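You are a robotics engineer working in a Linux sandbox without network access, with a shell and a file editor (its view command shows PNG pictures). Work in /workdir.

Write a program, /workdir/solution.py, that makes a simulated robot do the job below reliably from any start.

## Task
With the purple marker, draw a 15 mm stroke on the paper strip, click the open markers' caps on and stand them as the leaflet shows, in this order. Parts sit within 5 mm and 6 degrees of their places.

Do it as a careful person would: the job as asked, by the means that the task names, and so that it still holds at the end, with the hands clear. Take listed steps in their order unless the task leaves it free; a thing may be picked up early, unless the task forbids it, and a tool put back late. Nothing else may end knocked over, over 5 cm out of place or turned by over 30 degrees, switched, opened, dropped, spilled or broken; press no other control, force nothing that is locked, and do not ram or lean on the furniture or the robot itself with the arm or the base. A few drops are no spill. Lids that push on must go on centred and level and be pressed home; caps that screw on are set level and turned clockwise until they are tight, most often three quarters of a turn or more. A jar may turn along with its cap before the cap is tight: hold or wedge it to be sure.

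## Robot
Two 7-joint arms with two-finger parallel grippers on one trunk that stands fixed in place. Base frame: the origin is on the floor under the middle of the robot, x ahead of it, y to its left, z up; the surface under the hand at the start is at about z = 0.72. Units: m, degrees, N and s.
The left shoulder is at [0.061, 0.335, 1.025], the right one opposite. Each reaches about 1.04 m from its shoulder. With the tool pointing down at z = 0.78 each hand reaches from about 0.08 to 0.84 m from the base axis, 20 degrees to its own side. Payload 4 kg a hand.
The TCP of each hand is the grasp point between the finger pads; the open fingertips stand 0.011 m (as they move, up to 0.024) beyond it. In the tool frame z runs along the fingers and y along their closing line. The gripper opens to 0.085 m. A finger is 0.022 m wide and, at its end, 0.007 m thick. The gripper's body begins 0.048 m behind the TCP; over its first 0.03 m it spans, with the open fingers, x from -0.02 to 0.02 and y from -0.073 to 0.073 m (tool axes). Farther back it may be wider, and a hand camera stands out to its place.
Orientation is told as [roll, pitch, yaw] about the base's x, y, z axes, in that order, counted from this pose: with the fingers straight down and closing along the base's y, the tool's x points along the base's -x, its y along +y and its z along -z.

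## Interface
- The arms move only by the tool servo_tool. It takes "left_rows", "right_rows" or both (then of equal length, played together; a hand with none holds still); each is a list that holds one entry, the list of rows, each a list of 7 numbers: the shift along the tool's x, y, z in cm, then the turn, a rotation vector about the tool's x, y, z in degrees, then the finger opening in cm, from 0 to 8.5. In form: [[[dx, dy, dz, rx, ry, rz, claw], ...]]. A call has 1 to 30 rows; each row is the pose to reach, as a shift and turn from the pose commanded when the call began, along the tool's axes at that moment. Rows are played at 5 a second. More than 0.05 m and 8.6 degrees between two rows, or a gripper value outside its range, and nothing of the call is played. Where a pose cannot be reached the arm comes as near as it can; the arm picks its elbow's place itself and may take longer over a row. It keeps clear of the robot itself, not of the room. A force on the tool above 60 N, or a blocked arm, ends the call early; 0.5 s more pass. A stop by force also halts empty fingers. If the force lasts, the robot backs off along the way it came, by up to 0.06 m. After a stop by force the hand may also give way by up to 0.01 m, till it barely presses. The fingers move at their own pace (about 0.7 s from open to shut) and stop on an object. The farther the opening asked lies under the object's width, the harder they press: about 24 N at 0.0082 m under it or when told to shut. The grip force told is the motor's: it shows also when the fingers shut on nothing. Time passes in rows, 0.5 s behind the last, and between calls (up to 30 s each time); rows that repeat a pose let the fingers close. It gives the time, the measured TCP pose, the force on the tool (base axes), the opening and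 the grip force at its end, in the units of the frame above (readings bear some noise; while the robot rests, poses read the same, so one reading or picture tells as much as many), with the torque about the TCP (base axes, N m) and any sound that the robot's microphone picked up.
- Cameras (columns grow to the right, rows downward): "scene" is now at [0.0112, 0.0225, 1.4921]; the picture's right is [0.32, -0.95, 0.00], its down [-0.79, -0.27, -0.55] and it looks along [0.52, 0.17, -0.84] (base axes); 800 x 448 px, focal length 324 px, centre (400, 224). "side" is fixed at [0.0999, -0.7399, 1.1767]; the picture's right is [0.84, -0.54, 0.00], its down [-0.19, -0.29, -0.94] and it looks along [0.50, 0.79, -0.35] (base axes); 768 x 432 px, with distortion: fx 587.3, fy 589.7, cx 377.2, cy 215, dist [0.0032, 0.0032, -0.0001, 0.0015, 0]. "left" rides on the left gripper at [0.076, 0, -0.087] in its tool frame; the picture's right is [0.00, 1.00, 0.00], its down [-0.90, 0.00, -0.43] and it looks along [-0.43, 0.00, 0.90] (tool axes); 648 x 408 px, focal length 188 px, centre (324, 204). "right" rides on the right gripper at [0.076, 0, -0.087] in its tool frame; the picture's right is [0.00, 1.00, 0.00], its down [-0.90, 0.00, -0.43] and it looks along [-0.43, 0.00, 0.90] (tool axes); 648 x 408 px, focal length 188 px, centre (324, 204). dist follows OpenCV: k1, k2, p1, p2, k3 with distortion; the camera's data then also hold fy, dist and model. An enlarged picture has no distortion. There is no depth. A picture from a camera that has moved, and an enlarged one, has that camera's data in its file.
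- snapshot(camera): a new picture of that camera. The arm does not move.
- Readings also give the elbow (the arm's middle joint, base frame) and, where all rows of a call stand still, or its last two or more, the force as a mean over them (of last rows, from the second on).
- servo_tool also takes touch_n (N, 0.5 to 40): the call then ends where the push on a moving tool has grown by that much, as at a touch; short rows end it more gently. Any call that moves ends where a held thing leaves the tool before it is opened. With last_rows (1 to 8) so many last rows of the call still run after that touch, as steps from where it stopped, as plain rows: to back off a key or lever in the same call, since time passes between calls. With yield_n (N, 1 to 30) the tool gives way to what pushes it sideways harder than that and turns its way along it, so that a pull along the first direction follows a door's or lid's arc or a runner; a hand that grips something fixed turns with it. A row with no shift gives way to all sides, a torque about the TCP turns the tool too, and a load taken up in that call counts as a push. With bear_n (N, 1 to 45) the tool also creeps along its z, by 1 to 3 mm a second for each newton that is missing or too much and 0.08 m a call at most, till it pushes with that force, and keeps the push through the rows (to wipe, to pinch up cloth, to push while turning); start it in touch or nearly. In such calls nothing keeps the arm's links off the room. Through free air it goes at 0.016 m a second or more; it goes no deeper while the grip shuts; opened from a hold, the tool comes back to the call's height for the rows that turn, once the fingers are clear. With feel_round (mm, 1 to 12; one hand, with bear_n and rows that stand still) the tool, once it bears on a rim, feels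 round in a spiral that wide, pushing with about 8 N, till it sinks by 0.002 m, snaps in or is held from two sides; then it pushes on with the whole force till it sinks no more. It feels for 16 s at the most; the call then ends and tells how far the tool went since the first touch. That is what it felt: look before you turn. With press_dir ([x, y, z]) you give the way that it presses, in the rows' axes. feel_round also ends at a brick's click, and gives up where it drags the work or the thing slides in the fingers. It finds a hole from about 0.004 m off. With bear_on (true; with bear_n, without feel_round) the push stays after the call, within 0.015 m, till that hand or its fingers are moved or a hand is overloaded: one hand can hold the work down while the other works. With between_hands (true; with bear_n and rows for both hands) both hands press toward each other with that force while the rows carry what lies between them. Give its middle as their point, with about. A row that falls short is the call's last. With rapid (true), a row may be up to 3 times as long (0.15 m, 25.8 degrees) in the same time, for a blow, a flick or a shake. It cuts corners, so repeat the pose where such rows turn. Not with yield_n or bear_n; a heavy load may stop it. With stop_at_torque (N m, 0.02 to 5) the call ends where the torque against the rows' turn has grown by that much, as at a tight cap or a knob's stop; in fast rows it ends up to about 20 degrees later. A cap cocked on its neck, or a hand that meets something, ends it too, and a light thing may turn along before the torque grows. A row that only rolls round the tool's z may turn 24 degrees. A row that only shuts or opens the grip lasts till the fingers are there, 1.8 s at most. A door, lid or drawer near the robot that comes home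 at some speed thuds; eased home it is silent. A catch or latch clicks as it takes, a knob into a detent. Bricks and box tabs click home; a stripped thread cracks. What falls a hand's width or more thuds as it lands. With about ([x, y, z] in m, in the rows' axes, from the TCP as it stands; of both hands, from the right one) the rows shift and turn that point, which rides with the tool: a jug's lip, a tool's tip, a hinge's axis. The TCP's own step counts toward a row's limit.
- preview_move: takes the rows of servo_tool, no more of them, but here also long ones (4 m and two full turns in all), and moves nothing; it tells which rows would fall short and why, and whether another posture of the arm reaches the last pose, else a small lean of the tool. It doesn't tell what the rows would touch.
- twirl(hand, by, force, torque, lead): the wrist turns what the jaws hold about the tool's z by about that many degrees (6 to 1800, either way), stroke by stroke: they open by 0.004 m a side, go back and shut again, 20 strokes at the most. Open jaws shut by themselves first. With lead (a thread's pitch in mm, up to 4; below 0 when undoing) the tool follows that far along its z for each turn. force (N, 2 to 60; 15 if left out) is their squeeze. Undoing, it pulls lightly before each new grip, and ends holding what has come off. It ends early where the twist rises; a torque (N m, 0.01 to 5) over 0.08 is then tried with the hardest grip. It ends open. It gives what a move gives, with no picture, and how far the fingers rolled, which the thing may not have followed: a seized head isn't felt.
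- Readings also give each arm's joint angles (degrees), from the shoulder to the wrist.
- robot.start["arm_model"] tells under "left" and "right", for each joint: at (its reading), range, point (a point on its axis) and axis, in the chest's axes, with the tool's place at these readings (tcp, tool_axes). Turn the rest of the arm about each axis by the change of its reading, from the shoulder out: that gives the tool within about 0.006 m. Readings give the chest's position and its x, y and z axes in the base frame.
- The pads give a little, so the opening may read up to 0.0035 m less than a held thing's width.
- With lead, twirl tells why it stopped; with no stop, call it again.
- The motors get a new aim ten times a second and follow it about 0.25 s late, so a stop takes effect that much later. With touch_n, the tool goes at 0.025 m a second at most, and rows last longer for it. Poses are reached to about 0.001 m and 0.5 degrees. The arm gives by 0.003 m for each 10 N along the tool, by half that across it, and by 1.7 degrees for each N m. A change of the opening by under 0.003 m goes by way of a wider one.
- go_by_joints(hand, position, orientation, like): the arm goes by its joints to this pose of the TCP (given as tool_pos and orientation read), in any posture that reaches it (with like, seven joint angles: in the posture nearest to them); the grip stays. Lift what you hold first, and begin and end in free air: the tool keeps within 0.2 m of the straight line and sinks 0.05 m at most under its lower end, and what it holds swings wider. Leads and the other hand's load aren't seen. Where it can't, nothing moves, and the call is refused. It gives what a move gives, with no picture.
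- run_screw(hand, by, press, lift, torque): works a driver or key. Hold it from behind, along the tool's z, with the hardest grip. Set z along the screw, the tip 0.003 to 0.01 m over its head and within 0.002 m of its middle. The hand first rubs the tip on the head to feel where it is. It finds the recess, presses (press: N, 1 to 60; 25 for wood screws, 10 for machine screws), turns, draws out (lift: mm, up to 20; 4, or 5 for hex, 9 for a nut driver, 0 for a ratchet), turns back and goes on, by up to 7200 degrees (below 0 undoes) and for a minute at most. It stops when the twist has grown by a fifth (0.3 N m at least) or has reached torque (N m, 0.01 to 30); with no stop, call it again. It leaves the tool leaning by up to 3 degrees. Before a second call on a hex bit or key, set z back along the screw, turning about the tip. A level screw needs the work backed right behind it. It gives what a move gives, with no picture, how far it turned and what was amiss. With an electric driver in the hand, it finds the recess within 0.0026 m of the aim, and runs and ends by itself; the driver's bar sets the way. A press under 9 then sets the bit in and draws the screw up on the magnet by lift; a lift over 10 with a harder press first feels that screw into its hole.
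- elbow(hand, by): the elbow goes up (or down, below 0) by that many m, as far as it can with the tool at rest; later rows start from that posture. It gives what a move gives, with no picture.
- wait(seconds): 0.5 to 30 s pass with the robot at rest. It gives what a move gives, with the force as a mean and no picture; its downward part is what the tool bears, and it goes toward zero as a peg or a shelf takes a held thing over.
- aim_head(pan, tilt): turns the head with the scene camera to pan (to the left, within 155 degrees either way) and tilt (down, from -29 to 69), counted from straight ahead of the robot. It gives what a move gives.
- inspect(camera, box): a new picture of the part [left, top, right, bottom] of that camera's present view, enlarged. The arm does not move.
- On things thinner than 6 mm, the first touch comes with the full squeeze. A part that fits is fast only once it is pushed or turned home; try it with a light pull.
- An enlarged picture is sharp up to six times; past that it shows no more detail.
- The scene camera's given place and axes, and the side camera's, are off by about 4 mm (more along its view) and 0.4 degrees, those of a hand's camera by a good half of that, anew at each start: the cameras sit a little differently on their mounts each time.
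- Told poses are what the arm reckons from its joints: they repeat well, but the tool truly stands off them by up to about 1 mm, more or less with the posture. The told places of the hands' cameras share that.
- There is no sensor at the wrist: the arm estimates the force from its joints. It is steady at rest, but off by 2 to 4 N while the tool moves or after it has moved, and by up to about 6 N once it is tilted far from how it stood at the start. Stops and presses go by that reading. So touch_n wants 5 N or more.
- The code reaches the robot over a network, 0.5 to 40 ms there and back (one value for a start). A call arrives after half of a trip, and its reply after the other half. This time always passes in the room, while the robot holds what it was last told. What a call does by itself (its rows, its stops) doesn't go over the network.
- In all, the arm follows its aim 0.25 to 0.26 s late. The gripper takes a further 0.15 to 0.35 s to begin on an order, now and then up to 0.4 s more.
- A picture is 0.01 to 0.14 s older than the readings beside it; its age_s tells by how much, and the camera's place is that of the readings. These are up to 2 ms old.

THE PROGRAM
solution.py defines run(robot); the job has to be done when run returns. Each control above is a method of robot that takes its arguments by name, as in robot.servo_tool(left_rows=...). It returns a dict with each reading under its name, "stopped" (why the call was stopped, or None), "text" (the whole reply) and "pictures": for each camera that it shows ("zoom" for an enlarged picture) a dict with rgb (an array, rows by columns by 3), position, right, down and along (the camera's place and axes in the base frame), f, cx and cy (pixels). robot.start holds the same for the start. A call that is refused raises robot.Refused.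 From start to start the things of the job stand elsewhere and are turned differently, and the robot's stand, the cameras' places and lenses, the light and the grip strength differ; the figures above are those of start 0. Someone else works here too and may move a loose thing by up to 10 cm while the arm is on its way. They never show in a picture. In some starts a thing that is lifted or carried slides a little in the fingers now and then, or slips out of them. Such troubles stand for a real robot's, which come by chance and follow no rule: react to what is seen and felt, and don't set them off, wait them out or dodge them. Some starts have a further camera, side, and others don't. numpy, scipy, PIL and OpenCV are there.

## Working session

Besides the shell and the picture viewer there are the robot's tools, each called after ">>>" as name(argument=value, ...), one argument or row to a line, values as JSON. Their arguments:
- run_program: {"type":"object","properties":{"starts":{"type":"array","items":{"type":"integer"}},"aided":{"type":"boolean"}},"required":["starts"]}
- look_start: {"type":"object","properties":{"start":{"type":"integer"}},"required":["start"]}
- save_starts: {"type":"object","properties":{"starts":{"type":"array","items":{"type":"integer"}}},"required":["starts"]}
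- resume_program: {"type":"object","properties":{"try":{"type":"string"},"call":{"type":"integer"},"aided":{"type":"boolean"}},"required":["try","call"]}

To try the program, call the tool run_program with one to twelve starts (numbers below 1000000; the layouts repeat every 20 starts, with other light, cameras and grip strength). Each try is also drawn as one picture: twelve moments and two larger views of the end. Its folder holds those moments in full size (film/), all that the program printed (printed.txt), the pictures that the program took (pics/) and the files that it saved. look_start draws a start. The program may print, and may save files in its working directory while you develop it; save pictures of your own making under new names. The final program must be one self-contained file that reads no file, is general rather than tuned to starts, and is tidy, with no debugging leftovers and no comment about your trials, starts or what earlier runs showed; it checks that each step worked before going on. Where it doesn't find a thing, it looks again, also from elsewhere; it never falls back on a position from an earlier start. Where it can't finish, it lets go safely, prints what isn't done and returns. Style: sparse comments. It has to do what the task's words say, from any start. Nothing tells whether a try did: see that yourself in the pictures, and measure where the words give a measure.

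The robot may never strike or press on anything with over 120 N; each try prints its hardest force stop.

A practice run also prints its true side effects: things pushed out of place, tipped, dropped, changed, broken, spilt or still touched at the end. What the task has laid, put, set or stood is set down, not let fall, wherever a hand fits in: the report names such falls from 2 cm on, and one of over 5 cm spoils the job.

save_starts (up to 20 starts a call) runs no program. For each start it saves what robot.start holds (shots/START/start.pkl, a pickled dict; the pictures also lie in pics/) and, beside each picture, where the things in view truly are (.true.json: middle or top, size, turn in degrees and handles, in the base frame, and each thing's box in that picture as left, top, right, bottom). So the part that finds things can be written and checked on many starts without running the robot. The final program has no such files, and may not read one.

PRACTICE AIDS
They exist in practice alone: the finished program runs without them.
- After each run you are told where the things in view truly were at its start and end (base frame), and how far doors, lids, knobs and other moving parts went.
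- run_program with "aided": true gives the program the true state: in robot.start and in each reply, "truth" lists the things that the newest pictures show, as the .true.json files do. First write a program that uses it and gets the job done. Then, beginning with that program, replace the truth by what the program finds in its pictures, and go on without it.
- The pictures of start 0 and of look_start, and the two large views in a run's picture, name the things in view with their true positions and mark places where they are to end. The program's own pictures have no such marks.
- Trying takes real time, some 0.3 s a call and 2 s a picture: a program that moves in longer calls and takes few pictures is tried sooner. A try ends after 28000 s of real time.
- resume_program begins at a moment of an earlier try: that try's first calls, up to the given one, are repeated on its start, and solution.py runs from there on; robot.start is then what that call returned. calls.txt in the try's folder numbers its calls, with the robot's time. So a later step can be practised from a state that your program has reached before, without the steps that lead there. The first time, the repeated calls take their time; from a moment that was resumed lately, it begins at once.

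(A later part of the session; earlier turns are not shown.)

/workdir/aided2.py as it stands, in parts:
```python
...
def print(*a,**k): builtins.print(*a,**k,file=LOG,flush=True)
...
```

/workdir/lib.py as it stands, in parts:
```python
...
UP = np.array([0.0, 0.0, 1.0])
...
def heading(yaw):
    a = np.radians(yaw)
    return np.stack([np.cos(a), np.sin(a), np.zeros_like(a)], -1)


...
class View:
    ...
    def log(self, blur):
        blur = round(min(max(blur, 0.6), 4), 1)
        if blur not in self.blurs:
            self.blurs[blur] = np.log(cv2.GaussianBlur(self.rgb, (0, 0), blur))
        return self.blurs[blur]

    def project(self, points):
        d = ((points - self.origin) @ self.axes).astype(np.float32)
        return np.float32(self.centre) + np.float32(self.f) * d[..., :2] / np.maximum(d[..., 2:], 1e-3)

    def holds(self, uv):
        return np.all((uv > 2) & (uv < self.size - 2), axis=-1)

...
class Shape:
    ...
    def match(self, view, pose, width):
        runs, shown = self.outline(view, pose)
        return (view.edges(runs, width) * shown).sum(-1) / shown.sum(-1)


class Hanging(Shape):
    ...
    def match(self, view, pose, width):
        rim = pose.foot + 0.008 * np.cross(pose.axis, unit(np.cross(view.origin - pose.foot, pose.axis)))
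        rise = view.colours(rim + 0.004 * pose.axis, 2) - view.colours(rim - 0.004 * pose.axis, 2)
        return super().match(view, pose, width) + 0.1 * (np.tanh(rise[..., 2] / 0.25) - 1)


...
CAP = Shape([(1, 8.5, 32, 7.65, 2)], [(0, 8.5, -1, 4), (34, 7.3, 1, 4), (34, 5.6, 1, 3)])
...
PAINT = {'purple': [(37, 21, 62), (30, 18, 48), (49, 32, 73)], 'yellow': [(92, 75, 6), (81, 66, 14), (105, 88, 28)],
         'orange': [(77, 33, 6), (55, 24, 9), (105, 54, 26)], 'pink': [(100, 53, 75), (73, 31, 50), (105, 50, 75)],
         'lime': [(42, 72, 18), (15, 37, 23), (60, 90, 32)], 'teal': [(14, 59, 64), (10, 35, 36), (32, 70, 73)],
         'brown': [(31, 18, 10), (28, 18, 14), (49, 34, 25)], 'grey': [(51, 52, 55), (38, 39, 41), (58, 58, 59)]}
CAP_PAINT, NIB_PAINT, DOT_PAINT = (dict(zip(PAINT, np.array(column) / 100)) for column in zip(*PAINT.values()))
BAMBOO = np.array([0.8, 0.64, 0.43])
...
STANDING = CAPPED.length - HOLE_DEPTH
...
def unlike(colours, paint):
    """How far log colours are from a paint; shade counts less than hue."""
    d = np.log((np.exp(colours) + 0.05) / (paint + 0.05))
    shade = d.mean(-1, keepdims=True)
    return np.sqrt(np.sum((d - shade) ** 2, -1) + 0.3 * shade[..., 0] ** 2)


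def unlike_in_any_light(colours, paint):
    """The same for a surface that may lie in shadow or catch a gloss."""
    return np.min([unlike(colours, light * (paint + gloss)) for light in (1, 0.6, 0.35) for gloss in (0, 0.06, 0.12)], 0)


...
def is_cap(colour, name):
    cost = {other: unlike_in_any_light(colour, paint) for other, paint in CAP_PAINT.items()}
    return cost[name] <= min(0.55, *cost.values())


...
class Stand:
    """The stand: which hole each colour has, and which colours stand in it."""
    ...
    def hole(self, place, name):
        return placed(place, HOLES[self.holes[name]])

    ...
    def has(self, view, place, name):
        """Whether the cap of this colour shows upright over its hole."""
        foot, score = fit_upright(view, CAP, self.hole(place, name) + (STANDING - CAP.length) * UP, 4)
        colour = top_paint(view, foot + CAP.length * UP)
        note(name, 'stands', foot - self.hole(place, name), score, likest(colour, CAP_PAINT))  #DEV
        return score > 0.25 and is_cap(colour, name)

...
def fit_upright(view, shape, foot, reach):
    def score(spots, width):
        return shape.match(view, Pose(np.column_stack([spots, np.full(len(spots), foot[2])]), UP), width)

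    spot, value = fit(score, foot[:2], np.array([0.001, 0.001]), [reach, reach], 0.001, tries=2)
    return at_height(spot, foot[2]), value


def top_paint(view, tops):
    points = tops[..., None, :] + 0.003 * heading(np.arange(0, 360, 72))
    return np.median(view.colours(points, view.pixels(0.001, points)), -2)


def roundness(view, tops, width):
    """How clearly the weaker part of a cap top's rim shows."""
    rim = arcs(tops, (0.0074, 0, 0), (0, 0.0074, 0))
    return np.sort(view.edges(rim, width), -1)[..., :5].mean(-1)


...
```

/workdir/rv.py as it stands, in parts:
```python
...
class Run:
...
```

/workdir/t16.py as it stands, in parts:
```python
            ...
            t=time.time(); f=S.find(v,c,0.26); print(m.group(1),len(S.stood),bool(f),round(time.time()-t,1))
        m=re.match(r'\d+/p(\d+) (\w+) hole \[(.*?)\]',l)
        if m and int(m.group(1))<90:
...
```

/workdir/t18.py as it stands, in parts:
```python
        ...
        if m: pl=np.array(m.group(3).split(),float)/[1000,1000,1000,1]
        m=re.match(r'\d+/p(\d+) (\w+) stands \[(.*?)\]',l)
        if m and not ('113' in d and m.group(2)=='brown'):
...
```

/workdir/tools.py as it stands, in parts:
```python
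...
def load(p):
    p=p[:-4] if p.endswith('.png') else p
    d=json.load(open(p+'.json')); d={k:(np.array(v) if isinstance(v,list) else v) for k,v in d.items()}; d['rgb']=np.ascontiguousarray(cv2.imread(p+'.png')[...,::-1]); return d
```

```bash
cd /workdir && cat src/g_job.py
```

```text
MEETING = np.array([0.55, 0.07, TABLE + 0.3])
OFFERING = facing(65, -90)
# Where each kind of thing is looked for first, and the radius of a close look.
REGIONS = {'stand': ((0.58, 0.1), 0.14), 'paper': ((0.65, 0), 0.18), 'marker': ((0.54, -0.22), 0.11), 'cap': ((0.54, 0.38), 0.09)}
STROKE, INK_WIDTH = 0.015, 0.0018


def apart(these, those):
    """The least distance between two sets of points, seen from above."""
    return np.linalg.norm(these[:, None, :2] - those[:, :2], axis=-1).min()


def square(centre, size):
    return [centre + [x * size, y * size, 0] for x, y in ((0, 0), (1, 1), (1, -1), (-1, 1), (-1, -1))]


class Job:
    def __init__(self, robot):
        self.left = Arm(robot, 'left', -25, (0.44, 0.38, HIGH), (0.061, 0.335, 1.025), [0, 30, 0, 70, 0, 80, 0])
        self.right = Arm(robot, 'right', 0, (0.44, -0.28, HIGH), (0.061, -0.335, 1.025), [20, 30, 10, 70, 0, 80, 0])
        self.places = {}
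        self.stand = Stand()
        self.open = list(PAINT)
        self.drawn = False

    def seek(self, arm, kind, finder, name):
        """Where a thing is now: look where its kind was last seen, then more widely, then from elsewhere."""
        def look(spot, size):
            view = arm.survey(spot, size)
            found = finder(view, spot, 1.3 * size)
            if found:
                self.places[kind] = np.mean([place[:3] for place in found.values()], 0)
            return view, found

        region, radius = REGIONS[kind]
        region = at_height(region, TABLE)
        views = [(self.places[kind], radius), (self.places[kind], 0.2)] if kind in self.places else []
        for spot, size in views + [(spot, 0.2) for spot in square(region, 0.11)]:
            view, found = look(spot, size)
            if found:
                closer = self.places[kind]
                if name in found and np.linalg.norm(found[name][:2] - closer[:2]) > 1.2 * radius:
                    closer = found[name][:3]
                if size > radius or np.linalg.norm((closer - spot)[:2]) > 0.04:
                    view, found = look(closer, radius)
            if name in found:
                return view, found[name]
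        if arm.lost_at is None:
            arm.lost_at = region
        raise Setback(f'the {kind} is not to be seen')

    def seek_stand(self):
        return self.seek(self.left, 'stand', self.stand.find, 'stand')

    def read_dots(self):
        view, place = self.seek_stand()
        dots = placed(place, DOTS)
        colours = view.colours(dots, view.pixels(0.001, dots))
        holes = named(list(range(len(DOTS))), colours, DOT_PAINT, 0.8)
        note('dots', holes, [round(float(unlike(colours[k], DOT_PAINT[n])), 2) for n, k in holes.items()])  #DEV
        self.left.park()
        if len(holes) < len(PAINT):
            raise Setback('the dots on the stand are not clear')
        self.stand.holes = holes

    def take_lying(self, arm, part, name, place):
        """Take a part that lies on its side, with the camera toward its upper end."""
        shape, arm.claw = part.shape, 0.021
        for _ in range(2):
            way = heading(place[3])
            hover, axes = place[:3] - 0.008 * way + 0.062 * UP, facing(place[3])
            arm.travel(at_height(hover, STAND_TOP + STANDING + 0.035), axes)
            arm.go((hover, axes), touch_n=15)
            view = arm.look(place[:3] + np.outer([-0.53, 0.53], shape.length * way), 0.012)
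            place, score = fit_either_way(view, shape, place, [4, 4, 5, 2])
            if heading(place[3]) @ way > 0:
                break
        colour = paint_of(view, part, place)
        note(name, part.name, 'close', place, score, likest(colour, part.paints), unlike(colour, part.paints[name]))  #DEV
        if score < 0.45 or heading(place[3]) @ way < 0 or likest(colour, {other: part.paints[other] for other in (name, *self.open)}) != name:
            raise Setback(f'the {name} {part.name} is not where it was')
        thing, axes = lying(place, shape.length), facing(place[3])
        tcp = at_height(thing.foot + part.held_at * thing.axis, max(place[2] + 0.015, TABLE + 0.0255))
        arm.go((tcp + 0.03 * UP, axes))
        if not arm.follow([(tcp, axes)], step=0.005, touch_n=10):
            if arm.tcp[2] > tcp[2] + 0.012:
                raise Setback(f'something is in the way of the {name} {part.name}')
            arm.go((arm.tcp + 0.001 * UP, arm.axes))
            thing.foot[2] = max(thing.foot[2], arm.tcp[2] - 0.017)
        arm.take(thing)
        arm.source = thing, axes

    def take_upright(self, name, foot, below=0):
        """Take an upright cap with the left hand; below is how much marker it has under its mouth."""
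        arm = self.left
        arm.claw = 0.028
        reach = 0.024 * UP - arm.lean @ PADS
        arm.travel(foot + reach + 0.05 * UP, arm.lean)
        view = arm.look(foot + CAP.length * UP, 0.04)
        foot, score = fit_upright(view, CAP, foot, 5)
        colour = top_paint(view, foot + CAP.length * UP)
        note(name, 'cap close', foot, score, roundness(view, foot + CAP.length * UP, 0.0008), likest(colour, CAP_PAINT), unlike(colour, CAP_PAINT[name]))  #DEV
        if score < 0.3 or not is_cap(colour, name):
            raise Setback(f'the {name} cap is not where it was')
        arm.go((foot + reach + 0.035 * UP, arm.lean))
        arm.go((foot + reach, arm.lean), step=0.01, touch_n=10)
        arm.take(Pose(foot - below * UP, UP))
        arm.source = arm.held(), arm.lean

    def recover(self, arm, part, name):
        """Look round where the hand lost or missed a part, and pick it up if it lies there."""
        if arm.lost_at is None:
            return False
        steps = sorted(itertools.product((0, 0.16, -0.16), repeat=2), key=np.linalg.norm)
        for spot in at_height(arm.lost_at, TABLE) + np.pad(steps, [(0, 0), (0, 1)]):
            if spot[0] > 0.36 and arm.reaches(spot, arm.lean):
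                try:
                    place = find_fallen(arm.survey(spot, 0.11), spot, 0.14, part, name)
                    if place is not None and arm.reaches(place, TOOL_DOWN):
                        self.take_lying(arm, part, name, place)
                        return True
                except Setback as setback:
                    print(f'{setback}; looking on')
                    note('SETBACK (recover)', setback)  #DEV
        return False

    def take_marker(self, name):
        arm = self.right
        if arm.grip is None:
            if not self.recover(arm, OPEN_MARKER, name):
                _, place = self.seek(arm, 'marker', partial(find_markers, names=self.open), name)
                self.take_lying(arm, OPEN_MARKER, name, place)
            arm.park()

    def take_cap(self, name):
        arm = self.left
        if arm.grip is None:
            if not self.recover(arm, LOOSE_CAP, name):
                _, foot = self.seek(arm, 'cap', partial(find_caps, names=self.open), name)
                self.take_upright(name, foot)
            arm.go((arm.tcp + 0.03 * UP, arm.axes), step=0.01)
            arm.park()

    def take_capped(self, name):
        """Pick up a capped marker that has slipped; it may lie, or have landed on its foot."""
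        arm = self.left
        if arm.lost_at is None:
            arm.lost_at = MEETING
        if not self.recover(arm, CAPPED_MARKER, name):
            spot = arm.lost_at
            found = find_caps(arm.survey(spot, 0.15), spot, 0.12, [name], TABLE + 0.004 + BARREL)
            if name not in found:
                raise Setback(f'the capped {name} marker is not to be seen')
            self.take_upright(name, found[name], BARREL)

    def plan_stroke(self):
        """The stroke's middle and direction, the marker's lean, and a spot to hold the strip if the stand leaves one free."""
        left, right = self.left, self.right
        _, place = self.seek_stand()
        view, paper = self.seek(left, 'paper', find_paper, 'paper')
        stand = placed(place, lines(CORNERS, np.roll(CORNERS, 1, 0), 12)).reshape(-1, 3)
        patch = np.array([(x, y, 0) for x in np.linspace(-1, 1, 9) for y in (-1, 0, 1)])

        def bare(spot, size):
            return paper_likeness(view, placed(np.append(spot, paper[3]), patch * [size, 0.01, 0])).min() > 0.3

        spots = placed(paper, np.array([[(x, y, 0) for x in np.arange(-0.13, 0.131, 0.01)] for y in (0.02, 0.005, -0.01, -0.022)]))
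        holds = [spot for spot in np.vstack(spots) if bare(spot, 0.008) and apart(spot[None], stand) > 0.042 and left.reaches(spot, left.lean)]
        options = []
        for middle, lean in itertools.product([spot for spot in np.vstack(spots[:2]) if bare(spot, 0.025)], (-85, -100, -115, -130)):
            hand = middle + np.outer(np.linspace(-0.07, 0.16, 24), heading(lean))
            room = apart(hand[:15], stand)
            if room > 0.025 and right.reaches(middle - 0.04 * heading(lean), facing(lean, 45)):
                free = [spot for spot in holds if spot[0] < middle[0] and apart(hand, spot + np.outer([-0.09, -0.04, 0, 0.05], left.ahead)) > 0.1]
                hold = min(free, key=lambda spot: np.linalg.norm(spot - middle), default=None)
                span = 0.5 if hold is None else np.linalg.norm(hold - middle)
                merit = min(room, 0.04) - 0.1 * span + 0.3 * (middle - paper[:3]) @ heading(paper[3] + 90) - 1e-4 * abs(lean + 100)
                options.append((merit, middle, lean, hold))
        if not options:
            raise Setback('no free place on the paper')
        _, middle, lean, hold = max(options, key=lambda option: option[0])
        way = heading(paper[3])
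        note('stroke', middle, lean, 'hold', hold, len(options), len(holds))  #DEV
        # The stroke leads away from what holds the strip, so that the strip stays taut.
        return middle, way * np.sign((middle - (place[:3] if hold is None else hold)) @ way), facing(lean, 45), hold

    def hold_paper(self, spot):
        arm = self.left
        arm.claw = 0
        tcp = spot - arm.lean @ FINGERTIPS
        arm.travel(tcp + 0.04 * UP, arm.lean)
        arm.follow([(tcp + 0.006 * UP, arm.lean)], step=0.005, touch_n=8)
        arm.follow([(arm.tcp, arm.axes)], hold=8, bear_n=7, bear_on=True, press_dir=(-UP @ arm.axes).tolist())
        note('hold', np.array(arm.reply['left_tool_pos']) - tcp, arm.reply['left_contact_force'])  #DEV
        if arm.reply['left_tool_pos'][2] > tcp[2] + 0.012:
            raise Setback('the fingertips are not on the paper')

    def stroke(self):
        arm = self.right
        middle, way, axes, hold = self.plan_stroke()
        if hold is None:
            self.left.park()
        else:
            self.hold_paper(hold)

        def nib_at(point):
            return arm.pose_for(MARKER.length, point, axes, axes[:, 0])

        start, travel = middle - STROKE / 2 * way, STROKE + 0.001
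        arm.travel(*nib_at(start + 0.09 * UP))
        arm.go(nib_at(start + 0.035 * UP), step=0.01, touch_n=8)
        if paper_likeness(arm.look(middle, 0.03), middle + np.outer(np.linspace(-0.015, 0.015, 7), way)).mean() < 0.5:
            raise Setback('the paper is not where it was')
        for press in (0.0006, 0.001, 0.002, 0.003):
            if arm.follow([nib_at(start + 0.012 * UP)], step=0.003, touch_n=6) and arm.follow([nib_at(start - 0.012 * UP)], step=0.001, touch_n=5):
                raise Setback('the nib does not meet the paper')
            down = arm.tcp - press * UP
            end = down + travel * way
            note('touch', arm.tcp - nib_at(start)[0], arm.reply['right_contact_force'], arm.reply['left_contact_force'])  #DEV
            arm.go(*[(tcp, arm.axes) for tcp in (down, end, end, end + 0.011 * UP)], nib_at(start + 0.035 * UP), step=0.006)
            length = inked(arm.look(middle, 0.03), middle, way) - INK_WIDTH
            note('drawn', press, length)  #DEV
            if length > STROKE - 0.0005:
                return
            if length > 0.7 * STROKE:
                travel += min(STROKE + 0.0005 - length, 0.002)
        raise Setback('the stroke is too short')

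    def draw(self):
        if not self.drawn:
            self.take_marker('purple')
            self.stroke()
            self.drawn = True
        self.right.park()
        self.left.park()

    def offer(self):
        self.right.travel(*self.right.pose_for(MARKER.length, MEETING, OFFERING))

    def line_up(self):
        """Bring cap and nib together and measure both grips with both cameras."""
        left, right = self.left, self.right
        waiting = MEETING + 0.02 * UP - 0.015 * left.ahead
        self.offer()
        left.travel(*left.pose_for(0, waiting, left.lean))
        for _ in range(4):
            above = left.look([waiting + 0.036 * UP, MEETING - 0.04 * UP], 0.012)
            beside = right.look([waiting + 0.02 * UP - 0.007 * left.ahead, MEETING - 0.13 * UP], 0.012)
            right.grip, marker_score = fit_grip(right.grip, [0.002, 0.0015, 0.0004, 1.5], [6, 3, 0, 9], MARKER, beside, MARKER_TOP, above)
            left.grip, cap_score = fit_grip(left.grip, [0.002, 0.0015, 0.0004, 3], [5, 4, 0, 5], CAP, above, CAP_MOUTH, beside)
            note('meet', right.grip, marker_score, left.grip, cap_score)  #DEV
            if min(marker_score, cap_score) < 0.33:
                raise Setback('cap or marker do not show in the fingers')
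            offer, wait = right.pose_for(MARKER.length, MEETING, OFFERING), left.pose_for(0, waiting, left.lean)
            if max(np.linalg.norm(offer[0] - right.tcp), np.linalg.norm(wait[0] - left.tcp)) < 0.003:
                break
            left.go((left.tcp + 0.015 * UP, left.axes))
            right.go(offer)
            left.go(wait)

    def cap(self, name):
        """Push the cap on till it snaps; both hands then hold the marker."""
        left = self.left
        self.take_cap(name)
        self.take_marker(name)
        self.line_up()
        marker = self.right.held()
        nib = marker.foot + MARKER.length * marker.axis
        left.go(left.pose_for(0, nib + 0.008 * marker.axis, left.lean, marker.axis), hold=1)
        left.follow([left.pose_for(0, nib - 0.038 * marker.axis, left.lean, marker.axis)], step=0.005, touch_n=14)
        note('click', left.held().foot - nib, left.reply.get('heard'), left.reply['left_contact_force'])  #DEV
        if 'snap' not in str(left.reply.get('heard')):
            left.go((left.tcp + (0.02 + (nib - left.held().foot) @ marker.axis) * marker.axis, left.axes), step=0.005)
            raise Setback(f'the {name} cap did not click on')
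        self.open.remove(name)
        left.grip = Pose(left.grip.foot - BARREL * left.grip.axis, left.grip.axis)

    def pass_to_right(self):
        """The right hand takes over the capped marker by its barrel."""
        left, right = self.left, self.right
        if right.grip is None:
            left.travel(*left.pose_for(MARKER.length, MEETING, left.lean))
            marker, right.claw = left.held(), 0.04
            tcp = marker.foot + OPEN_MARKER.held_at * marker.axis - OFFERING @ PADS
            right.travel(tcp - 0.08 * OFFERING[:, 2], OFFERING)
            right.go((tcp, OFFERING), step=0.01, touch_n=10)
            right.take(marker)
        left.withdraw()

    def hang(self, name):
        """Get the capped marker to hang from the left hand alone, along its fingers."""
        left, right = self.left, self.right
        if left.grip is None and right.grip is None:
            self.take_capped(name)
        if left.grip is not None and left.grip.axis[0] > 0.8:
            self.pass_to_right()
        if left.grip is None:
            self.offer()
            marker = right.held()
            self.take_upright(name, marker.foot + BARREL * marker.axis, BARREL)
        if right.grip is not None:
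            right.withdraw()
            left.sense()

    def insert(self, name):
        """Lower the hanging marker into its hole, let go and see that it stands."""
        arm, stand = self.left, self.stand
        _, place = self.seek_stand()
        hole = stand.hole(place, name)
        arm.travel(*arm.pose_for(0, hole + (STANDING + 0.015) * UP, arm.lean))
        for _ in range(6):
            if not arm.follow([arm.pose_for(0, hole + 0.012 * UP, arm.lean)], step=0.01, touch_n=6):
                if arm.held().foot[2] > hole[2] + 0.03:
                    raise Setback('something is in the way of the hole')
                arm.go((arm.tcp + 0.015 * UP, arm.axes))
            view = arm.look([hole, hole + 0.15 * UP], 0.022)
            place, stand_score = stand.fit(view, place)
            arm.grip, score = fit_grip(arm.grip, [0.002, 0.0015, 0.0004, 0.6], [4, 2, 0, 12], HANGING, view)
            hole = stand.hole(place, name)
            off = arm.held().foot - hole
            note(name, 'hole', place, stand_score, stand.agrees(view, place), arm.grip, score, 'off', off)  #DEV
            if 0 < stand_score < 0.4 or stand.agrees(view, place) < 0.3 or score < 0.33:
                raise Setback('the marker and its hole do not show')
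            if np.linalg.norm(off[:2]) < 0.003:
                arm.go(arm.pose_for(0, hole + 0.006 * UP, arm.lean), hold=1, touch_n=10)
                arm.follow([arm.pose_for(0, hole - (HOLE_DEPTH - 0.003) * UP, arm.lean)], step=0.008, touch_n=6)
                depth = hole[2] - arm.held().foot[2]
                note('depth', depth, arm.reply['left_contact_force'])  #DEV
                if depth > HOLE_DEPTH - 0.01:
                    break
                arm.go((arm.tcp + (depth + 0.012) * UP, arm.axes), step=0.01)
        else:
            raise Setback(f'the {name} marker does not go into its hole')
        arm.jaws(0.026)
        arm.lost_at = hole
        arm.go((arm.tcp + 0.06 * UP, arm.axes), step=0.015)
        if not stand.has(arm.look(hole + STANDING * UP, 0.04), place, name):
            raise Setback(f'the {name} marker does not stand in its hole')

    def stand_up(self, name):
        left, right = self.left, self.right
        if left.grip is not None or right.grip is not None or not self.stand.has(*self.seek_stand(), name):
            self.hang(name)
            self.insert(name)
        left.park()
        left.lost_at = right.lost_at = None
        self.stand.stood.append(name)

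    def review(self):
        view, place = self.seek_stand()
        self.left.park()
        self.stand.stood = [name for name in self.stand.stood if self.stand.has(view, place, name)]

    def regroup(self):
        """See what each hand still holds and take both out of the way; one may have to wait for the other."""
        for arm in (self.left, self.right, self.left):
            with suppress(Setback):
                arm.sense()
            with suppress(Setback):
                arm.follow([(arm.tcp + 0.05 * UP, arm.axes)])
                arm.park()

    def let_go(self, capped):
        """Set down what the hands hold where it came from."""
        for pass_over in (capped, capped, False):
            with suppress(Setback):
                if pass_over and self.left.grip is not None:
                    self.pass_to_right()
                for arm in (self.left, self.right):
                    if arm.grip is not None:
                        arm.put_back()
            self.regroup()
        self.left.lost_at = self.right.lost_at = None

    def persist(self, step, *names):
        """Try a step till it works, starting over from what the hands hold; if it never does, let go."""
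        for _ in range(6):
            try:
                step(*names)
                return True
            except Setback as setback:
                print(f'{setback}; looking again')
                note('SETBACK', names, setback)  #DEV
                self.regroup()
        self.let_go(capped=step == self.stand_up)
        return False

    def undone(self):
        return (['draw the stroke'] * (not self.drawn) + [f'cap the {name} marker' for name in self.open]
                + [f'stand the {name} marker' for name in PAINT if name not in self.stand.stood])


def run(robot):
    robot = Counted(robot)  #DEV
    job = Job(robot)
    if all(job.persist(step) for step in (job.left.prepare, job.right.prepare, job.read_dots, job.draw)):
        for name in PAINT:
            if job.persist(job.cap, name):
                job.persist(job.stand_up, name)
        job.persist(job.review)
    print('Not done: ' + ', '.join(job.undone()) if job.undone() else 'All done.')
```

```bash
cd /workdir && cat faults.py mkf.py p1.txt rv.py lg.py; ls runs | tail -30
```

```text
# ---- dev only: fault injection ----
# fault = (kind, arm, event, n-th, rows later); events: 'take' (that arm's n-th grip), 'withdraw' (n-th withdraw of the right)
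PLANS = __PLANS__
STATE = {'armed': [], 'count': {}, 'plan': []}
def event(key):
    n = STATE['count'][key] = STATE['count'].get(key, 0) + 1
    for f in STATE['plan']:
        if f[2] == key and f[3] == n: STATE['armed'].append(list(f)); note('ARMED', f)
_take, _withdraw, _follow, _seek = Arm.take, Arm.withdraw, Arm.follow, Job.seek
def take(self, thing): _take(self, thing); event('take' + self.name[0].upper())
def withdraw(self): _withdraw(self); event('withdraw' + self.name[0].upper())
def follow(self, stops, step=0.04, hold=0, **options):
    for f in STATE['armed']:
        if f[1] == self.name and self.grip is not None and not self.claw:
            tcp, axes = self.tcp, self.axes
            for k, (to, to_axes) in enumerate(stops):
                d = np.linalg.norm(to - tcp)
                if d > f[4]:
                    t = f[4] / d; STATE['armed'].remove(f)
                    mid = (tcp + t * (to - tcp), axes @ Rotation.from_rotvec(t * Rotation.from_matrix(axes.T @ to_axes).as_rotvec()).as_matrix())
                    if f[0] == 'slide':
                        self.grip = slid(self.grip, np.array(f[5])); note('FAULT slide', f)
                        return _follow(self, stops, step, hold, **options)
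                    _follow(self, [*stops[:k], mid], step)
                    note('FAULT slip', f, self.tcp)
                    self.robot.servo_tool(**{self.name + '_rows': [[[0, 0, 0, 0, 0, 0, 3]] * 3]})
                    return _follow(self, [(self.tcp, self.axes)], hold=2)
                f[4] -= d; tcp, axes = to, to_axes
    return _follow(self, stops, step, hold, **options)
def seek(self, arm, kind, finder, name):
    view, place = _seek(self, arm, kind, finder, name); event(kind)
    for f in STATE['armed']:
        if f[0] == 'move' and f[2] == kind:
            STATE['armed'].remove(f); note('FAULT move', f)
            place = place.copy(); place[:2] += f[4]; self.places[kind][:2] += f[4]
    return view, place
Arm.take, Arm.withdraw, Arm.follow, Job.seek = take, withdraw, follow, seek
_insert = Job.insert
def insert(self, name):
    if ('block', name) in [f[:2] for f in STATE['plan']]: raise Setback('blocked (injected)')
    _insert(self, name)
Job.insert = insert
_line_up = Job.line_up
def line_up(self):
    if ('noclick', self.open[0]) in [f[:2] for f in STATE['plan']]: raise Setback('no click (injected)')
    _line_up(self)
Job.line_up = line_up

def run(robot):
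    key = np.array(robot.start['left_tool_pos'] + robot.start['right_tool_pos'])
    robot = Counted(robot)
    STATE['plan'], count = PLANS[min(PLANS, key=lambda k: np.linalg.norm(np.array(k) - key))]
    note('PLAN', key, STATE['plan'])
    job = Job(robot)
    job.drawn = count > 0
    if all(job.persist(step) for step in (job.left.prepare, job.right.prepare, job.read_dots, job.draw)):
        for name in list(PAINT)[:abs(count)]:
            if job.persist(job.cap, name):
                job.persist(job.stand_up, name)
        job.persist(job.review)
    print(job.stand.stood)
# python3 mkf.py plans.txt -> solution.py with fault injection; plans.txt = {layout: ([faults], count)}
import pickle,sys,glob
P=eval(open(sys.argv[1]).read()); out={}
for k,v in P.items():
    s=pickle.load(open(f'shots/{k}/start.pkl','rb')); out[tuple(s['left_tool_pos']+s['right_tool_pos'])]=v
open('solution.py','w').write(''.join(open(f).read() for f in sorted(glob.glob('src/*.py')))+open('faults.py').read().replace('__PLANS__',repr(out)))
{1: ([('slip','left','takeL',1,0.05),('slip','right','takeR',2,0.05)],2),
 3: ([('slip','left','takeL',1,0.15),('slip','left','withdrawR',2,0.03)],2),
 4: ([('slip','right','takeR',1,0.52),('slip','left','withdrawR',2,0.12)],2),
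 5: ([('slip','right','takeR',1,0.62),('move','','paper',2,[0.02,0.07]),('slide','right','takeR',2,0.1,[0.005,0,0,6])],-1),
 7: ([('move','','stand',2,[0.03,0.05]),('move','','marker',1,[0.0,0.031]),('move','','cap',1,[0.044,0.0]),('slide','left','takeL',2,0.1,[0.004,0.002,0,10]),('slide','right','takeR',2,0.1,[-0.008,0,0,-10]),('slide','left','withdrawR',3,0.05,[0.004,0,0,6])],3),
 8: ([('block','purple','',0,0),('noclick','yellow','',0,0)],3),
 9: ([('slip','left','takeL',1,0.45),('slip','left','withdrawR',2,0.26)],2),
 2: ([('slip','left','takeL',1,0.09),('slip','right','takeR',2,0.2),('slip','left','withdrawR',3,0.01)],3)}
# run viewer: Run('016_start113')(k, 'left') -> View of k-th zoom picture; CLI: python3 rv.py run cols scale k k k
from lib import *
from tools import *
from dd import show
import re,sys,time
class Run:
    def __init__(s,name):
        s.dir=sorted(glob.glob(f'runs/{name}*'))[-1] if not name.startswith('runs') else name; s.P=sorted(glob.glob(s.dir+'/pics/*zoom.png'),key=lambda p:int(p.split('/')[-1].split('_')[0]))
        s.log=open(s.dir+'/log.txt').read(); s.cal={m[0]:(eval(m[2]),eval(m[1])) for m in re.findall(r'(left|right) white (\[.*?\]) mount (\[.*?\])',s.log)}
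    def __call__(s,k,arm='left'): return View(load(s.P[k]),*s.cal.get(arm,()))
if __name__=='__main__':
    r=Run(sys.argv[1]); montage([show(r(int(k)),None,1,k) for k in sys.argv[4:]],'tmp/a.png',int(sys.argv[2]),float(sys.argv[3]))
# summary of logs: python3 lg.py 021
import sys,glob,re
for d in sorted(glob.glob(f'runs/{sys.argv[1]}*')):
    L=open(d+'/log.txt').read()
    f=lambda p:[float(x) for x in re.findall(p,L)]
    mn=lambda x:round(min(x),2) if x else None
    print(d[-3:],'drawn',[round(x*1000,1) for x in f(r'drawn \S+ (\S+)')],'mount',[round(x,2) for x in f(r'mount \[.*?\] (\S+)\n')],'mclose',mn(f(r'marker close \[.*?\] (\S+)')),'cclose',mn(f(r'cap close \[.*?\] (\S+)')),
      'meet',mn(f(r'meet \(.*?\) (\S+)')),mn(f(r'meet \(.*?\) \S+ \(.*?\) (\S+)')),'hole',mn(f(r'hole \[.*?\] (\S+)')),mn(f(r'hole \[.*?\] \S+ (\S+)')),mn(f(r'hole \[.*?\] \S+ \S+ \(.*?\) (\S+)')),
      'depth',[int(x*1000) for x in f(r' depth (\S+)') if x<0.035],'stands',mn(f(r'stands \[.*?\] (\S+)')),'setbacks',L.count('SETBACK'))
019_start204
019_start205
019_start206
019_start209
020_start204
020_start205
021_start210
021_start211
021_start212
021_start213
021_start214
021_start215
021_start216
021_start217
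021_start218
021_start219
022_start101
022_start103
022_start104
022_start105
022_start107
022_start108
023_start50001
023_start50002
023_start50003
023_start50004
023_start50005
023_start50007
023_start50008
023_start50009
```

```bash
cd /workdir && grep -n "stand\|dots" runs/021_start210/log.txt | head -40; cat dd.py | head -40; cat tools.py
```

```text
5:012/p4 empty stand [569.5  62.8 766.3 -23.1] [0.61, 0.52, 0.45, 0.43, 0.45, 0.4, 0.44, 0.39, 0.38, 0.36, 0.36, 0.31]
6:014/p5 empty stand [569.4  62.4 766.3 -23. ] [0.6, 0.46, 0.44, 0.36, 0.42, 0.33, 0.34, 0.34, 0.34, 0.28, 0.31, 0.27, 0.27, 0.25]
7:014/p5 dots {'purple': 0, 'yellow': 3, 'orange': 2, 'pink': 1, 'lime': 7, 'teal': 6, 'brown': 5, 'grey': 4} [0.15, 0.19, 0.25, 0.14, 0.09, 0.42, 0.18, 0.1]
26:027/p9 stand [569.7  62.5 766.3 -23. ] 0.5977 0.7004
57:066/p19 stand [569.7  62.8 766.3 -22.9] 0.5998 0.6925
60:074/p21 purple stands [-1.3  1.   0. ] 0.4991 purple
82:104/p28 stand [570.2  62.4 766.3 -22.9] 0.594 0.732
85:112/p30 yellow stands [-1.6  1.1  0. ] 0.555 yellow
105:142/p37 stand [570.3  62.4 766.3 -22.9] 0.5901 0.7474
109:152/p40 orange stands [-2.1  0.7  0. ] 0.5368 orange
127:182/p47 stand [570.5  62.6 766.3 -22.9] 0.5785 0.7856
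130:190/p49 pink stands [-1.9  1.6  0. ] 0.4399 pink
146:220/p56 stand [570.2  62.  766.1 -23.1] 0.5799 0.7829
149:228/p58 lime stands [-1.6  1.5  0. ] 0.5061 lime
163:258/p65 stand [570.5  62.6 766.2 -23. ] 0.5741 0.793
166:266/p67 teal stands [-1.3  1.1  0. ] 0.5452 teal
178:296/p74 stand [570.6  62.5 766.4 -22.9] 0.572 0.7808
184:306/p77 brown stands [-1.5  0.8  0. ] 0.5403 brown
195:338/p85 stand [570.5  62.7 766.3 -22.9] 0.5635 0.805
198:346/p87 grey stands [-2.   1.5  0. ] 0.385 grey
199:349/p88 stand [570.6  62.4 766.2 -22.8] 0.5482 0.8035
200:349/p88 purple stands [-0.3  0.9  0. ] 0.5542 purple
201:349/p88 yellow stands [-0.3  0.9  0. ] 0.5891 yellow
202:349/p88 orange stands [-1.4  0.1  0. ] 0.55 orange
203:349/p88 pink stands [-0.5  1.9  0. ] 0.3972 pink
204:349/p88 lime stands [-1.   0.9  0. ] 0.4407 lime
205:349/p88 teal stands [-1.   0.9  0. ] 0.5924 teal
206:349/p88 brown stands [-1.9 -0.1  0. ] 0.5171 brown
207:349/p88 grey stands [-0.5  1.   0. ] 0.4234 grey
from lib import *
from tools import montage
import pickle,glob,time,os
np.set_printoptions(suppress=True,linewidth=200,precision=1)
RUNS=sorted(glob.glob('runs/01[34]_*'))
COL=['purple','yellow','orange','pink','lime','teal','brown','grey']
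class Data:
    def __init__(s,run):
        s.run=run; s.name=run.split('start')[-1]; s.D=pickle.load(open(run+'/data.pkl','rb'))
        f=run+'/mount.pkl'
        if not os.path.exists(f): pickle.dump({k:fit_mount(View(s.D[k+'_survey']),0.085)[0] for k in 'LR'},open(f,'wb'))
        s.mount=pickle.load(open(f,'rb')); s.white={}
        for k in 'LR':
            v=View(s.D[k+'_survey']); g=np.stack(np.meshgrid(np.arange(.5,.8,.01),np.arange(-.15,.15,.01)+v.tcp[1],[TABLE]),-1).reshape(-1,3)
            c=v.colours(g); b=c.sum(1); s.white[k]=np.exp(np.median(c[(b>np.percentile(b,50))&(b<np.percentile(b,90))],0))
    def __call__(s,key):
        k='R' if key.endswith(('R','_tray')) or key.startswith('R_') else 'L'
        v=View(s.D[key],s.mount[k],s.white[k]); v.truth=s.D[key]['truth']; v.gap=s.D[key]['gap']; return v
def show(v,runs=None,S=1,text=''):
    im=np.clip(v.rgb/np.percentile(v.rgb,97),0,1)**0.7*235; im=cv2.resize(im.astype(np.uint8)[...,::-1],None,fx=S,fy=S,interpolation=cv2.INTER_CUBIC).copy()
    for R in ([] if runs is None else runs if isinstance(runs,list) else [runs]):
        for r in v.project(R): cv2.polylines(im,[((r*S-0.5)*16).astype(np.int32)],False,(0,0,255),1,cv2.LINE_AA,4)
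    cv2.putText(im,text,(5,15),0,0.5,(0,255,255),1); return im
import cv2, numpy as np, json, glob
def montage(paths, out, cols=2, scale=1.0, gain=1.0):
    ims=[]
    for p in paths:
        im=cv2.imread(p) if isinstance(p,str) else p
        im=np.clip(im.astype(float)*gain,0,255).astype(np.uint8)
        if scale!=1: im=cv2.resize(im,None,fx=scale,fy=scale,interpolation=cv2.INTER_CUBIC if scale>1 else cv2.INTER_AREA)
        if isinstance(p,str): cv2.putText(im,p[-40:],(5,15),0,0.45,(0,255,255),1)
        ims.append(im)
    h=max(i.shape[0] for i in ims); w=max(i.shape[1] for i in ims)
    rows=(len(ims)+cols-1)//cols
    M=np.zeros((rows*h,cols*w,3),np.uint8)
    for k,i in enumerate(ims):
        M[(k//cols)*h:(k//cols)*h+i.shape[0],(k%cols)*w:(k%cols)*w+i.shape[1]]=i
    cv2.imwrite(out,M)
def load(p):
    p=p[:-4] if p.endswith('.png') else p
    d=json.load(open(p+'.json')); d={k:(np.array(v) if isinstance(v,list) else v) for k,v in d.items()}; d['rgb']=np.ascontiguousarray(cv2.imread(p+'.png')[...,::-1]); return d
```

```bash
cd /workdir && cat > t28.py <<'E'
# dataset for Stand.has: survey views with known full/empty holes, close views with known full
from rv import *
import pickle
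from multiprocessing import Pool
ORDER=list(PAINT)
def feats(v,place,st,name):
    foot,score=fit_upright(v,CAP,st.hole(place,name)+(STANDING-CAP.length)*UP,4)
    top=foot+CAP.length*UP; c=top_paint(v,top)
    return dict(score=score,round=float(roundness(v,top,0.0008)),u=float(unlike(c,CAP_PAINT[name])),ua=float(unlike_in_any_light(c,CAP_PAINT[name])),bam=float(unlike_in_any_light(c,BAMBOO)),iscap=bool(is_cap(c,name)),inside=bool(v.holds(v.project(top+0.009*heading(np.arange(0,360,45)))).all()),off=float(np.linalg.norm((foot-st.hole(place,name))[:2])))
def one(d):
    r=Run(d); st=Stand(); out=[]; place=None; stood=[]
    for l in r.log.splitlines():
        m=re.match(r'\d+/p(\d+) (.*)',l)
        if not m: continue
        k,t=int(m[1]),m[2]
        if t.startswith('dots'): st.holes=eval(t[5:t.index('}')+1])
        m=re.match(r'stand \[(.*?)\] (\S+) (\S+)',t)
        if m and float(m[2])>0.42 and float(m[3])>0.5:
            place=np.array([float(x) for x in m[1].split()])/[1000,1000,1000,1]; v=r(k); last=k
            for n in ORDER: out.append(dict(run=d[-3:],k=k,kind='survey',name=n,full=n in stood,**feats(v,place,st,n)))
        m=re.match(r'(\w+) hole \[(.*?)\]',t)
        if m: place=np.array([float(x) for x in m[2].split()])/[1000,1000,1000,1]
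        m=re.match(r'(\w+) stands',t)
        if m and m[1] not in stood:
            stood.append(m[1]); v=r(k)
            out.append(dict(run=d[-3:],k=k,kind='close',name=m[1],full=True,**feats(v,place,st,m[1])))
    return out
if __name__=='__main__':
    with Pool(8) as p: R=sum(p.map(one,sorted(glob.glob('runs/021*'))),[])
    pickle.dump(R,open('tmp/has.pkl','wb'))
E
nproc; time python3 t28.py && cat > t29.py <<'E'
import pickle,numpy as np
R=pickle.load(open('tmp/has.pkl','rb'))
for kind in('survey','close'):
  for n in 'purple yellow orange pink lime teal brown grey'.split():
    for full in (1,0):
        S=[r for r in R if r['kind']==kind and r['name']==n and r['full']==full and r['inside']]
        if S: print(kind,n,full,len(S),'out',sum(not r['inside'] for r in R if r['kind']==kind and r['name']==n and r['full']==full),*['%s %.2f-%.2f'%(k,min(r[k] for r in S),max(r[k] for r in S)) for k in('score','round','u','ua','bam')],'iscap',sum(r['iscap'] for r in S))
E
python3 t29.py
```

```text
2
survey purple 1 73 out 8 score 0.48-0.59 round 0.48-0.68 u 0.04-0.23 ua 0.04-0.13 bam 0.88-1.01 iscap 73
survey purple 0 20 out 0 score 0.08-0.55 round 0.04-0.49 u 0.67-1.38 ua 0.49-1.23 bam 0.09-0.60 iscap 0
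survey yellow 1 64 out 7 score 0.56-0.70 round 0.39-0.75 u 0.01-0.34 ua 0.01-0.34 bam 1.25-1.68 iscap 64
survey yellow 0 28 out 2 score 0.20-0.59 round 0.10-0.51 u 0.99-1.83 ua 0.46-1.10 bam 0.02-0.64 iscap 0
survey orange 1 61 out 0 score 0.52-0.64 round 0.56-0.69 u 0.05-0.48 ua 0.05-0.19 bam 0.69-1.22 iscap 61
survey orange 0 40 out 0 score 0.21-0.53 round 0.08-0.53 u 0.96-1.46 ua 0.40-0.88 bam 0.06-0.60 iscap 0
survey pink 1 51 out 0 score 0.37-0.49 round 0.36-0.55 u 0.13-0.45 ua 0.13-0.24 bam 0.53-0.63 iscap 51
survey pink 0 50 out 0 score 0.21-0.56 round 0.09-0.54 u 0.31-1.23 ua 0.17-0.74 bam 0.06-0.62 iscap 3
survey lime 1 38 out 3 score 0.44-0.60 round 0.47-0.69 u 0.04-0.41 ua 0.03-0.23 bam 0.55-0.78 iscap 38
survey lime 0 60 out 0 score 0.13-0.55 round 0.08-0.56 u 0.62-1.17 ua 0.45-0.73 bam 0.01-0.61 iscap 0
survey teal 1 31 out 0 score 0.55-0.64 round 0.54-0.72 u 0.21-0.46 ua 0.21-0.46 bam 1.44-1.73 iscap 31
survey teal 0 70 out 0 score 0.19-0.46 round 0.09-0.52 u 1.09-1.61 ua 0.81-1.23 bam 0.03-0.40 iscap 0
survey brown 1 21 out 0 score 0.46-0.59 round 0.42-0.67 u 0.02-0.11 ua 0.02-0.09 bam 0.23-0.35 iscap 21
survey brown 0 80 out 0 score 0.20-0.50 round 0.05-0.65 u 0.22-0.68 ua 0.04-0.31 bam 0.03-0.60 iscap 80
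survey grey 1 7 out 3 score 0.39-0.46 round 0.35-0.55 u 0.03-0.11 ua 0.03-0.07 bam 0.37-0.39 iscap 7
survey grey 0 84 out 7 score 0.06-0.54 round 0.02-0.49 u 0.02-1.01 ua 0.02-0.74 bam 0.02-0.58 iscap 39
close purple 1 10 out 0 score 0.48-0.60 round 0.54-0.67 u 0.01-0.06 ua 0.01-0.06 bam 0.89-0.95 iscap 10
close yellow 1 10 out 0 score 0.55-0.63 round 0.70-0.77 u 0.05-0.39 ua 0.05-0.15 bam 0.95-1.29 iscap 10
close orange 1 10 out 0 score 0.51-0.62 round 0.63-0.72 u 0.14-0.30 ua 0.05-0.16 bam 0.79-0.95 iscap 10
close pink 1 10 out 0 score 0.43-0.54 round 0.48-0.66 u 0.19-0.24 ua 0.19-0.22 bam 0.58-0.61 iscap 10
close lime 1 10 out 0 score 0.47-0.61 round 0.54-0.65 u 0.01-0.13 ua 0.01-0.13 bam 0.64-0.74 iscap 10
close teal 1 10 out 0 score 0.53-0.63 round 0.70-0.76 u 0.07-0.22 ua 0.07-0.22 bam 1.35-1.51 iscap 10
close brown 1 10 out 0 score 0.49-0.62 round 0.54-0.68 u 0.05-0.24 ua 0.04-0.10 bam 0.19-0.28 iscap 10
close grey 1 10 out 0 score 0.38-0.52 round 0.42-0.61 u 0.02-0.20 ua 0.00-0.07 bam 0.37-0.39 iscap 10
real	0m25.799s
user	0m47.080s
sys	0m2.322s
```

```bash
cd /workdir && grep -n "SETBACK\|FAULT\|fallen\|close\|>>" runs/023_start50004/log.txt | head -40
```

```text
25:027/p8 purple cap close [580.6 388.1 728. ] 0.4991 0.6102 purple 0.08305
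28:032/p8 FAULT slip ['slip', 'left', 'takeL', 1, np.float64(0.11999999999999997)] [576.3 390.1 915.2]
29:033/p8   >> servo_tool t 58.8 None thud
30:034/p8 SETBACK ('purple',) the left hand lost its load
31:047/p9 purple fallen cap [565.5 416.  730.7 119.1] 0.5144 0.1124
32:047/p9 purple fallen cap [558.2 292.8 727.4  -6.1] 0.3453 0.4339
33:051/p10 purple cap close [565.3 416.7 740.2 116.8] 0.5744 purple 0.1068
34:053/p10   >> servo_tool t 89.5 stopped in row 3 (left hand): the force on the tool changed by as much as was asked; the commanded pose now lies on the row's line, as far along as the tool got None
36:053/p10 SETBACK (recover) something is in the way of the purple cap
37:055/p11 purple fallen cap [564.6 419.8 727.8 -12.8] 0.3608 0.05333
38:055/p11 purple fallen cap [689.2 586.8 728.2 -28. ] 0.3654 0.4147
39:057/p12 purple fallen cap [552.3 289.2 728.9 137.2] 0.3204 0.463
40:060/p13 purple fallen cap [676.9 477.5 728.1  28.6] 0.3721 0.343
41:060/p13 purple fallen cap [674.2 460.9 728.4 206. ] 0.3141 0.3061
42:060/p13 purple fallen cap [731.2 500.9 728.7 156.6] 0.323 0.4769
43:064/p15 purple fallen cap [710.6 571.8 727.8  77.1] 0.4967 0.4308
44:064/p15 purple fallen cap [673.7 455.1 727.9  27.8] 0.3226 0.462
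45:064/p15 purple fallen cap [676.4 592.9 727.6 162.3] 0.442 0.4518
46:064/p15 purple fallen cap [694.  569.4 728.1 113.7] 0.4341 0.4149
47:064/p15 purple fallen cap [730.3 495.  728.8 163. ] 0.3413 0.493
56:075/p20 purple cap close [573.7 410.6 728. ] 0.4014 0.3842 purple 0.0782
57:077/p20   >> servo_tool t 137.8 stopped in row 3 (left hand): the force on the tool changed by as much as was asked; the commanded pose now lies on the row's line, as far along as the tool got None
59:077/p20 SETBACK ('purple',) the left arm did not get there: stopped in row 3 (left hand): the force on the tool changed by as much as was asked; the commanded pose now lies on the row's line, as far along as the tool got
60:090/p21 purple fallen cap [565.7 416.1 730.3 119.1] 0.5312 0.07577
61:090/p21 purple fallen cap [559.1 293.6 728.6 176.6] 0.3641 0.4522
62:094/p22 purple cap close [565.5 416.7 740.5 116.8] 0.5704 purple 0.1009
63:096/p22   >> servo_tool t 165.9 stopped in row 4 (left hand): the force on the tool changed by as much as was asked; the commanded pose now lies on the row's line, as far along as the tool got None
65:096/p22 SETBACK (recover) something is in the way of the purple cap
66:098/p23 purple fallen cap [566.1 420.  727.9 -14.8] 0.3309 0.1073
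67:098/p23 purple fallen cap [689.3 587.3 728.5 -29.4] 0.3521 0.4219
68:100/p24 purple fallen cap [552.2 289.4 728.6 138.9] 0.3111 0.4566
69:102/p25 purple fallen cap [677.3 477.7 728.   23.3] 0.3654 0.3429
70:102/p25 purple fallen cap [730.7 500.7 729.4 159.2] 0.3055 0.4783
71:102/p25 purple fallen cap [699.1 494.2 728.2 149.8] 0.3491 0.4967
72:106/p27 purple fallen cap [675.5 472.8 728.1  38.6] 0.3936 0.3244
73:106/p27 purple fallen cap [675.5 456.  728.   20.4] 0.3348 0.2689
74:106/p27 purple fallen cap [710.6 571.5 728.   74.9] 0.5064 0.4197
75:106/p27 purple fallen cap [678.2 594.2 728.5 172.8] 0.4912 0.4546
77:115/p29 purple cap close [680.4 478.4 729.3 392.8] 0.4037 purple 0.4151
78:115/p29 SETBACK (recover) the purple cap is not where it was
```

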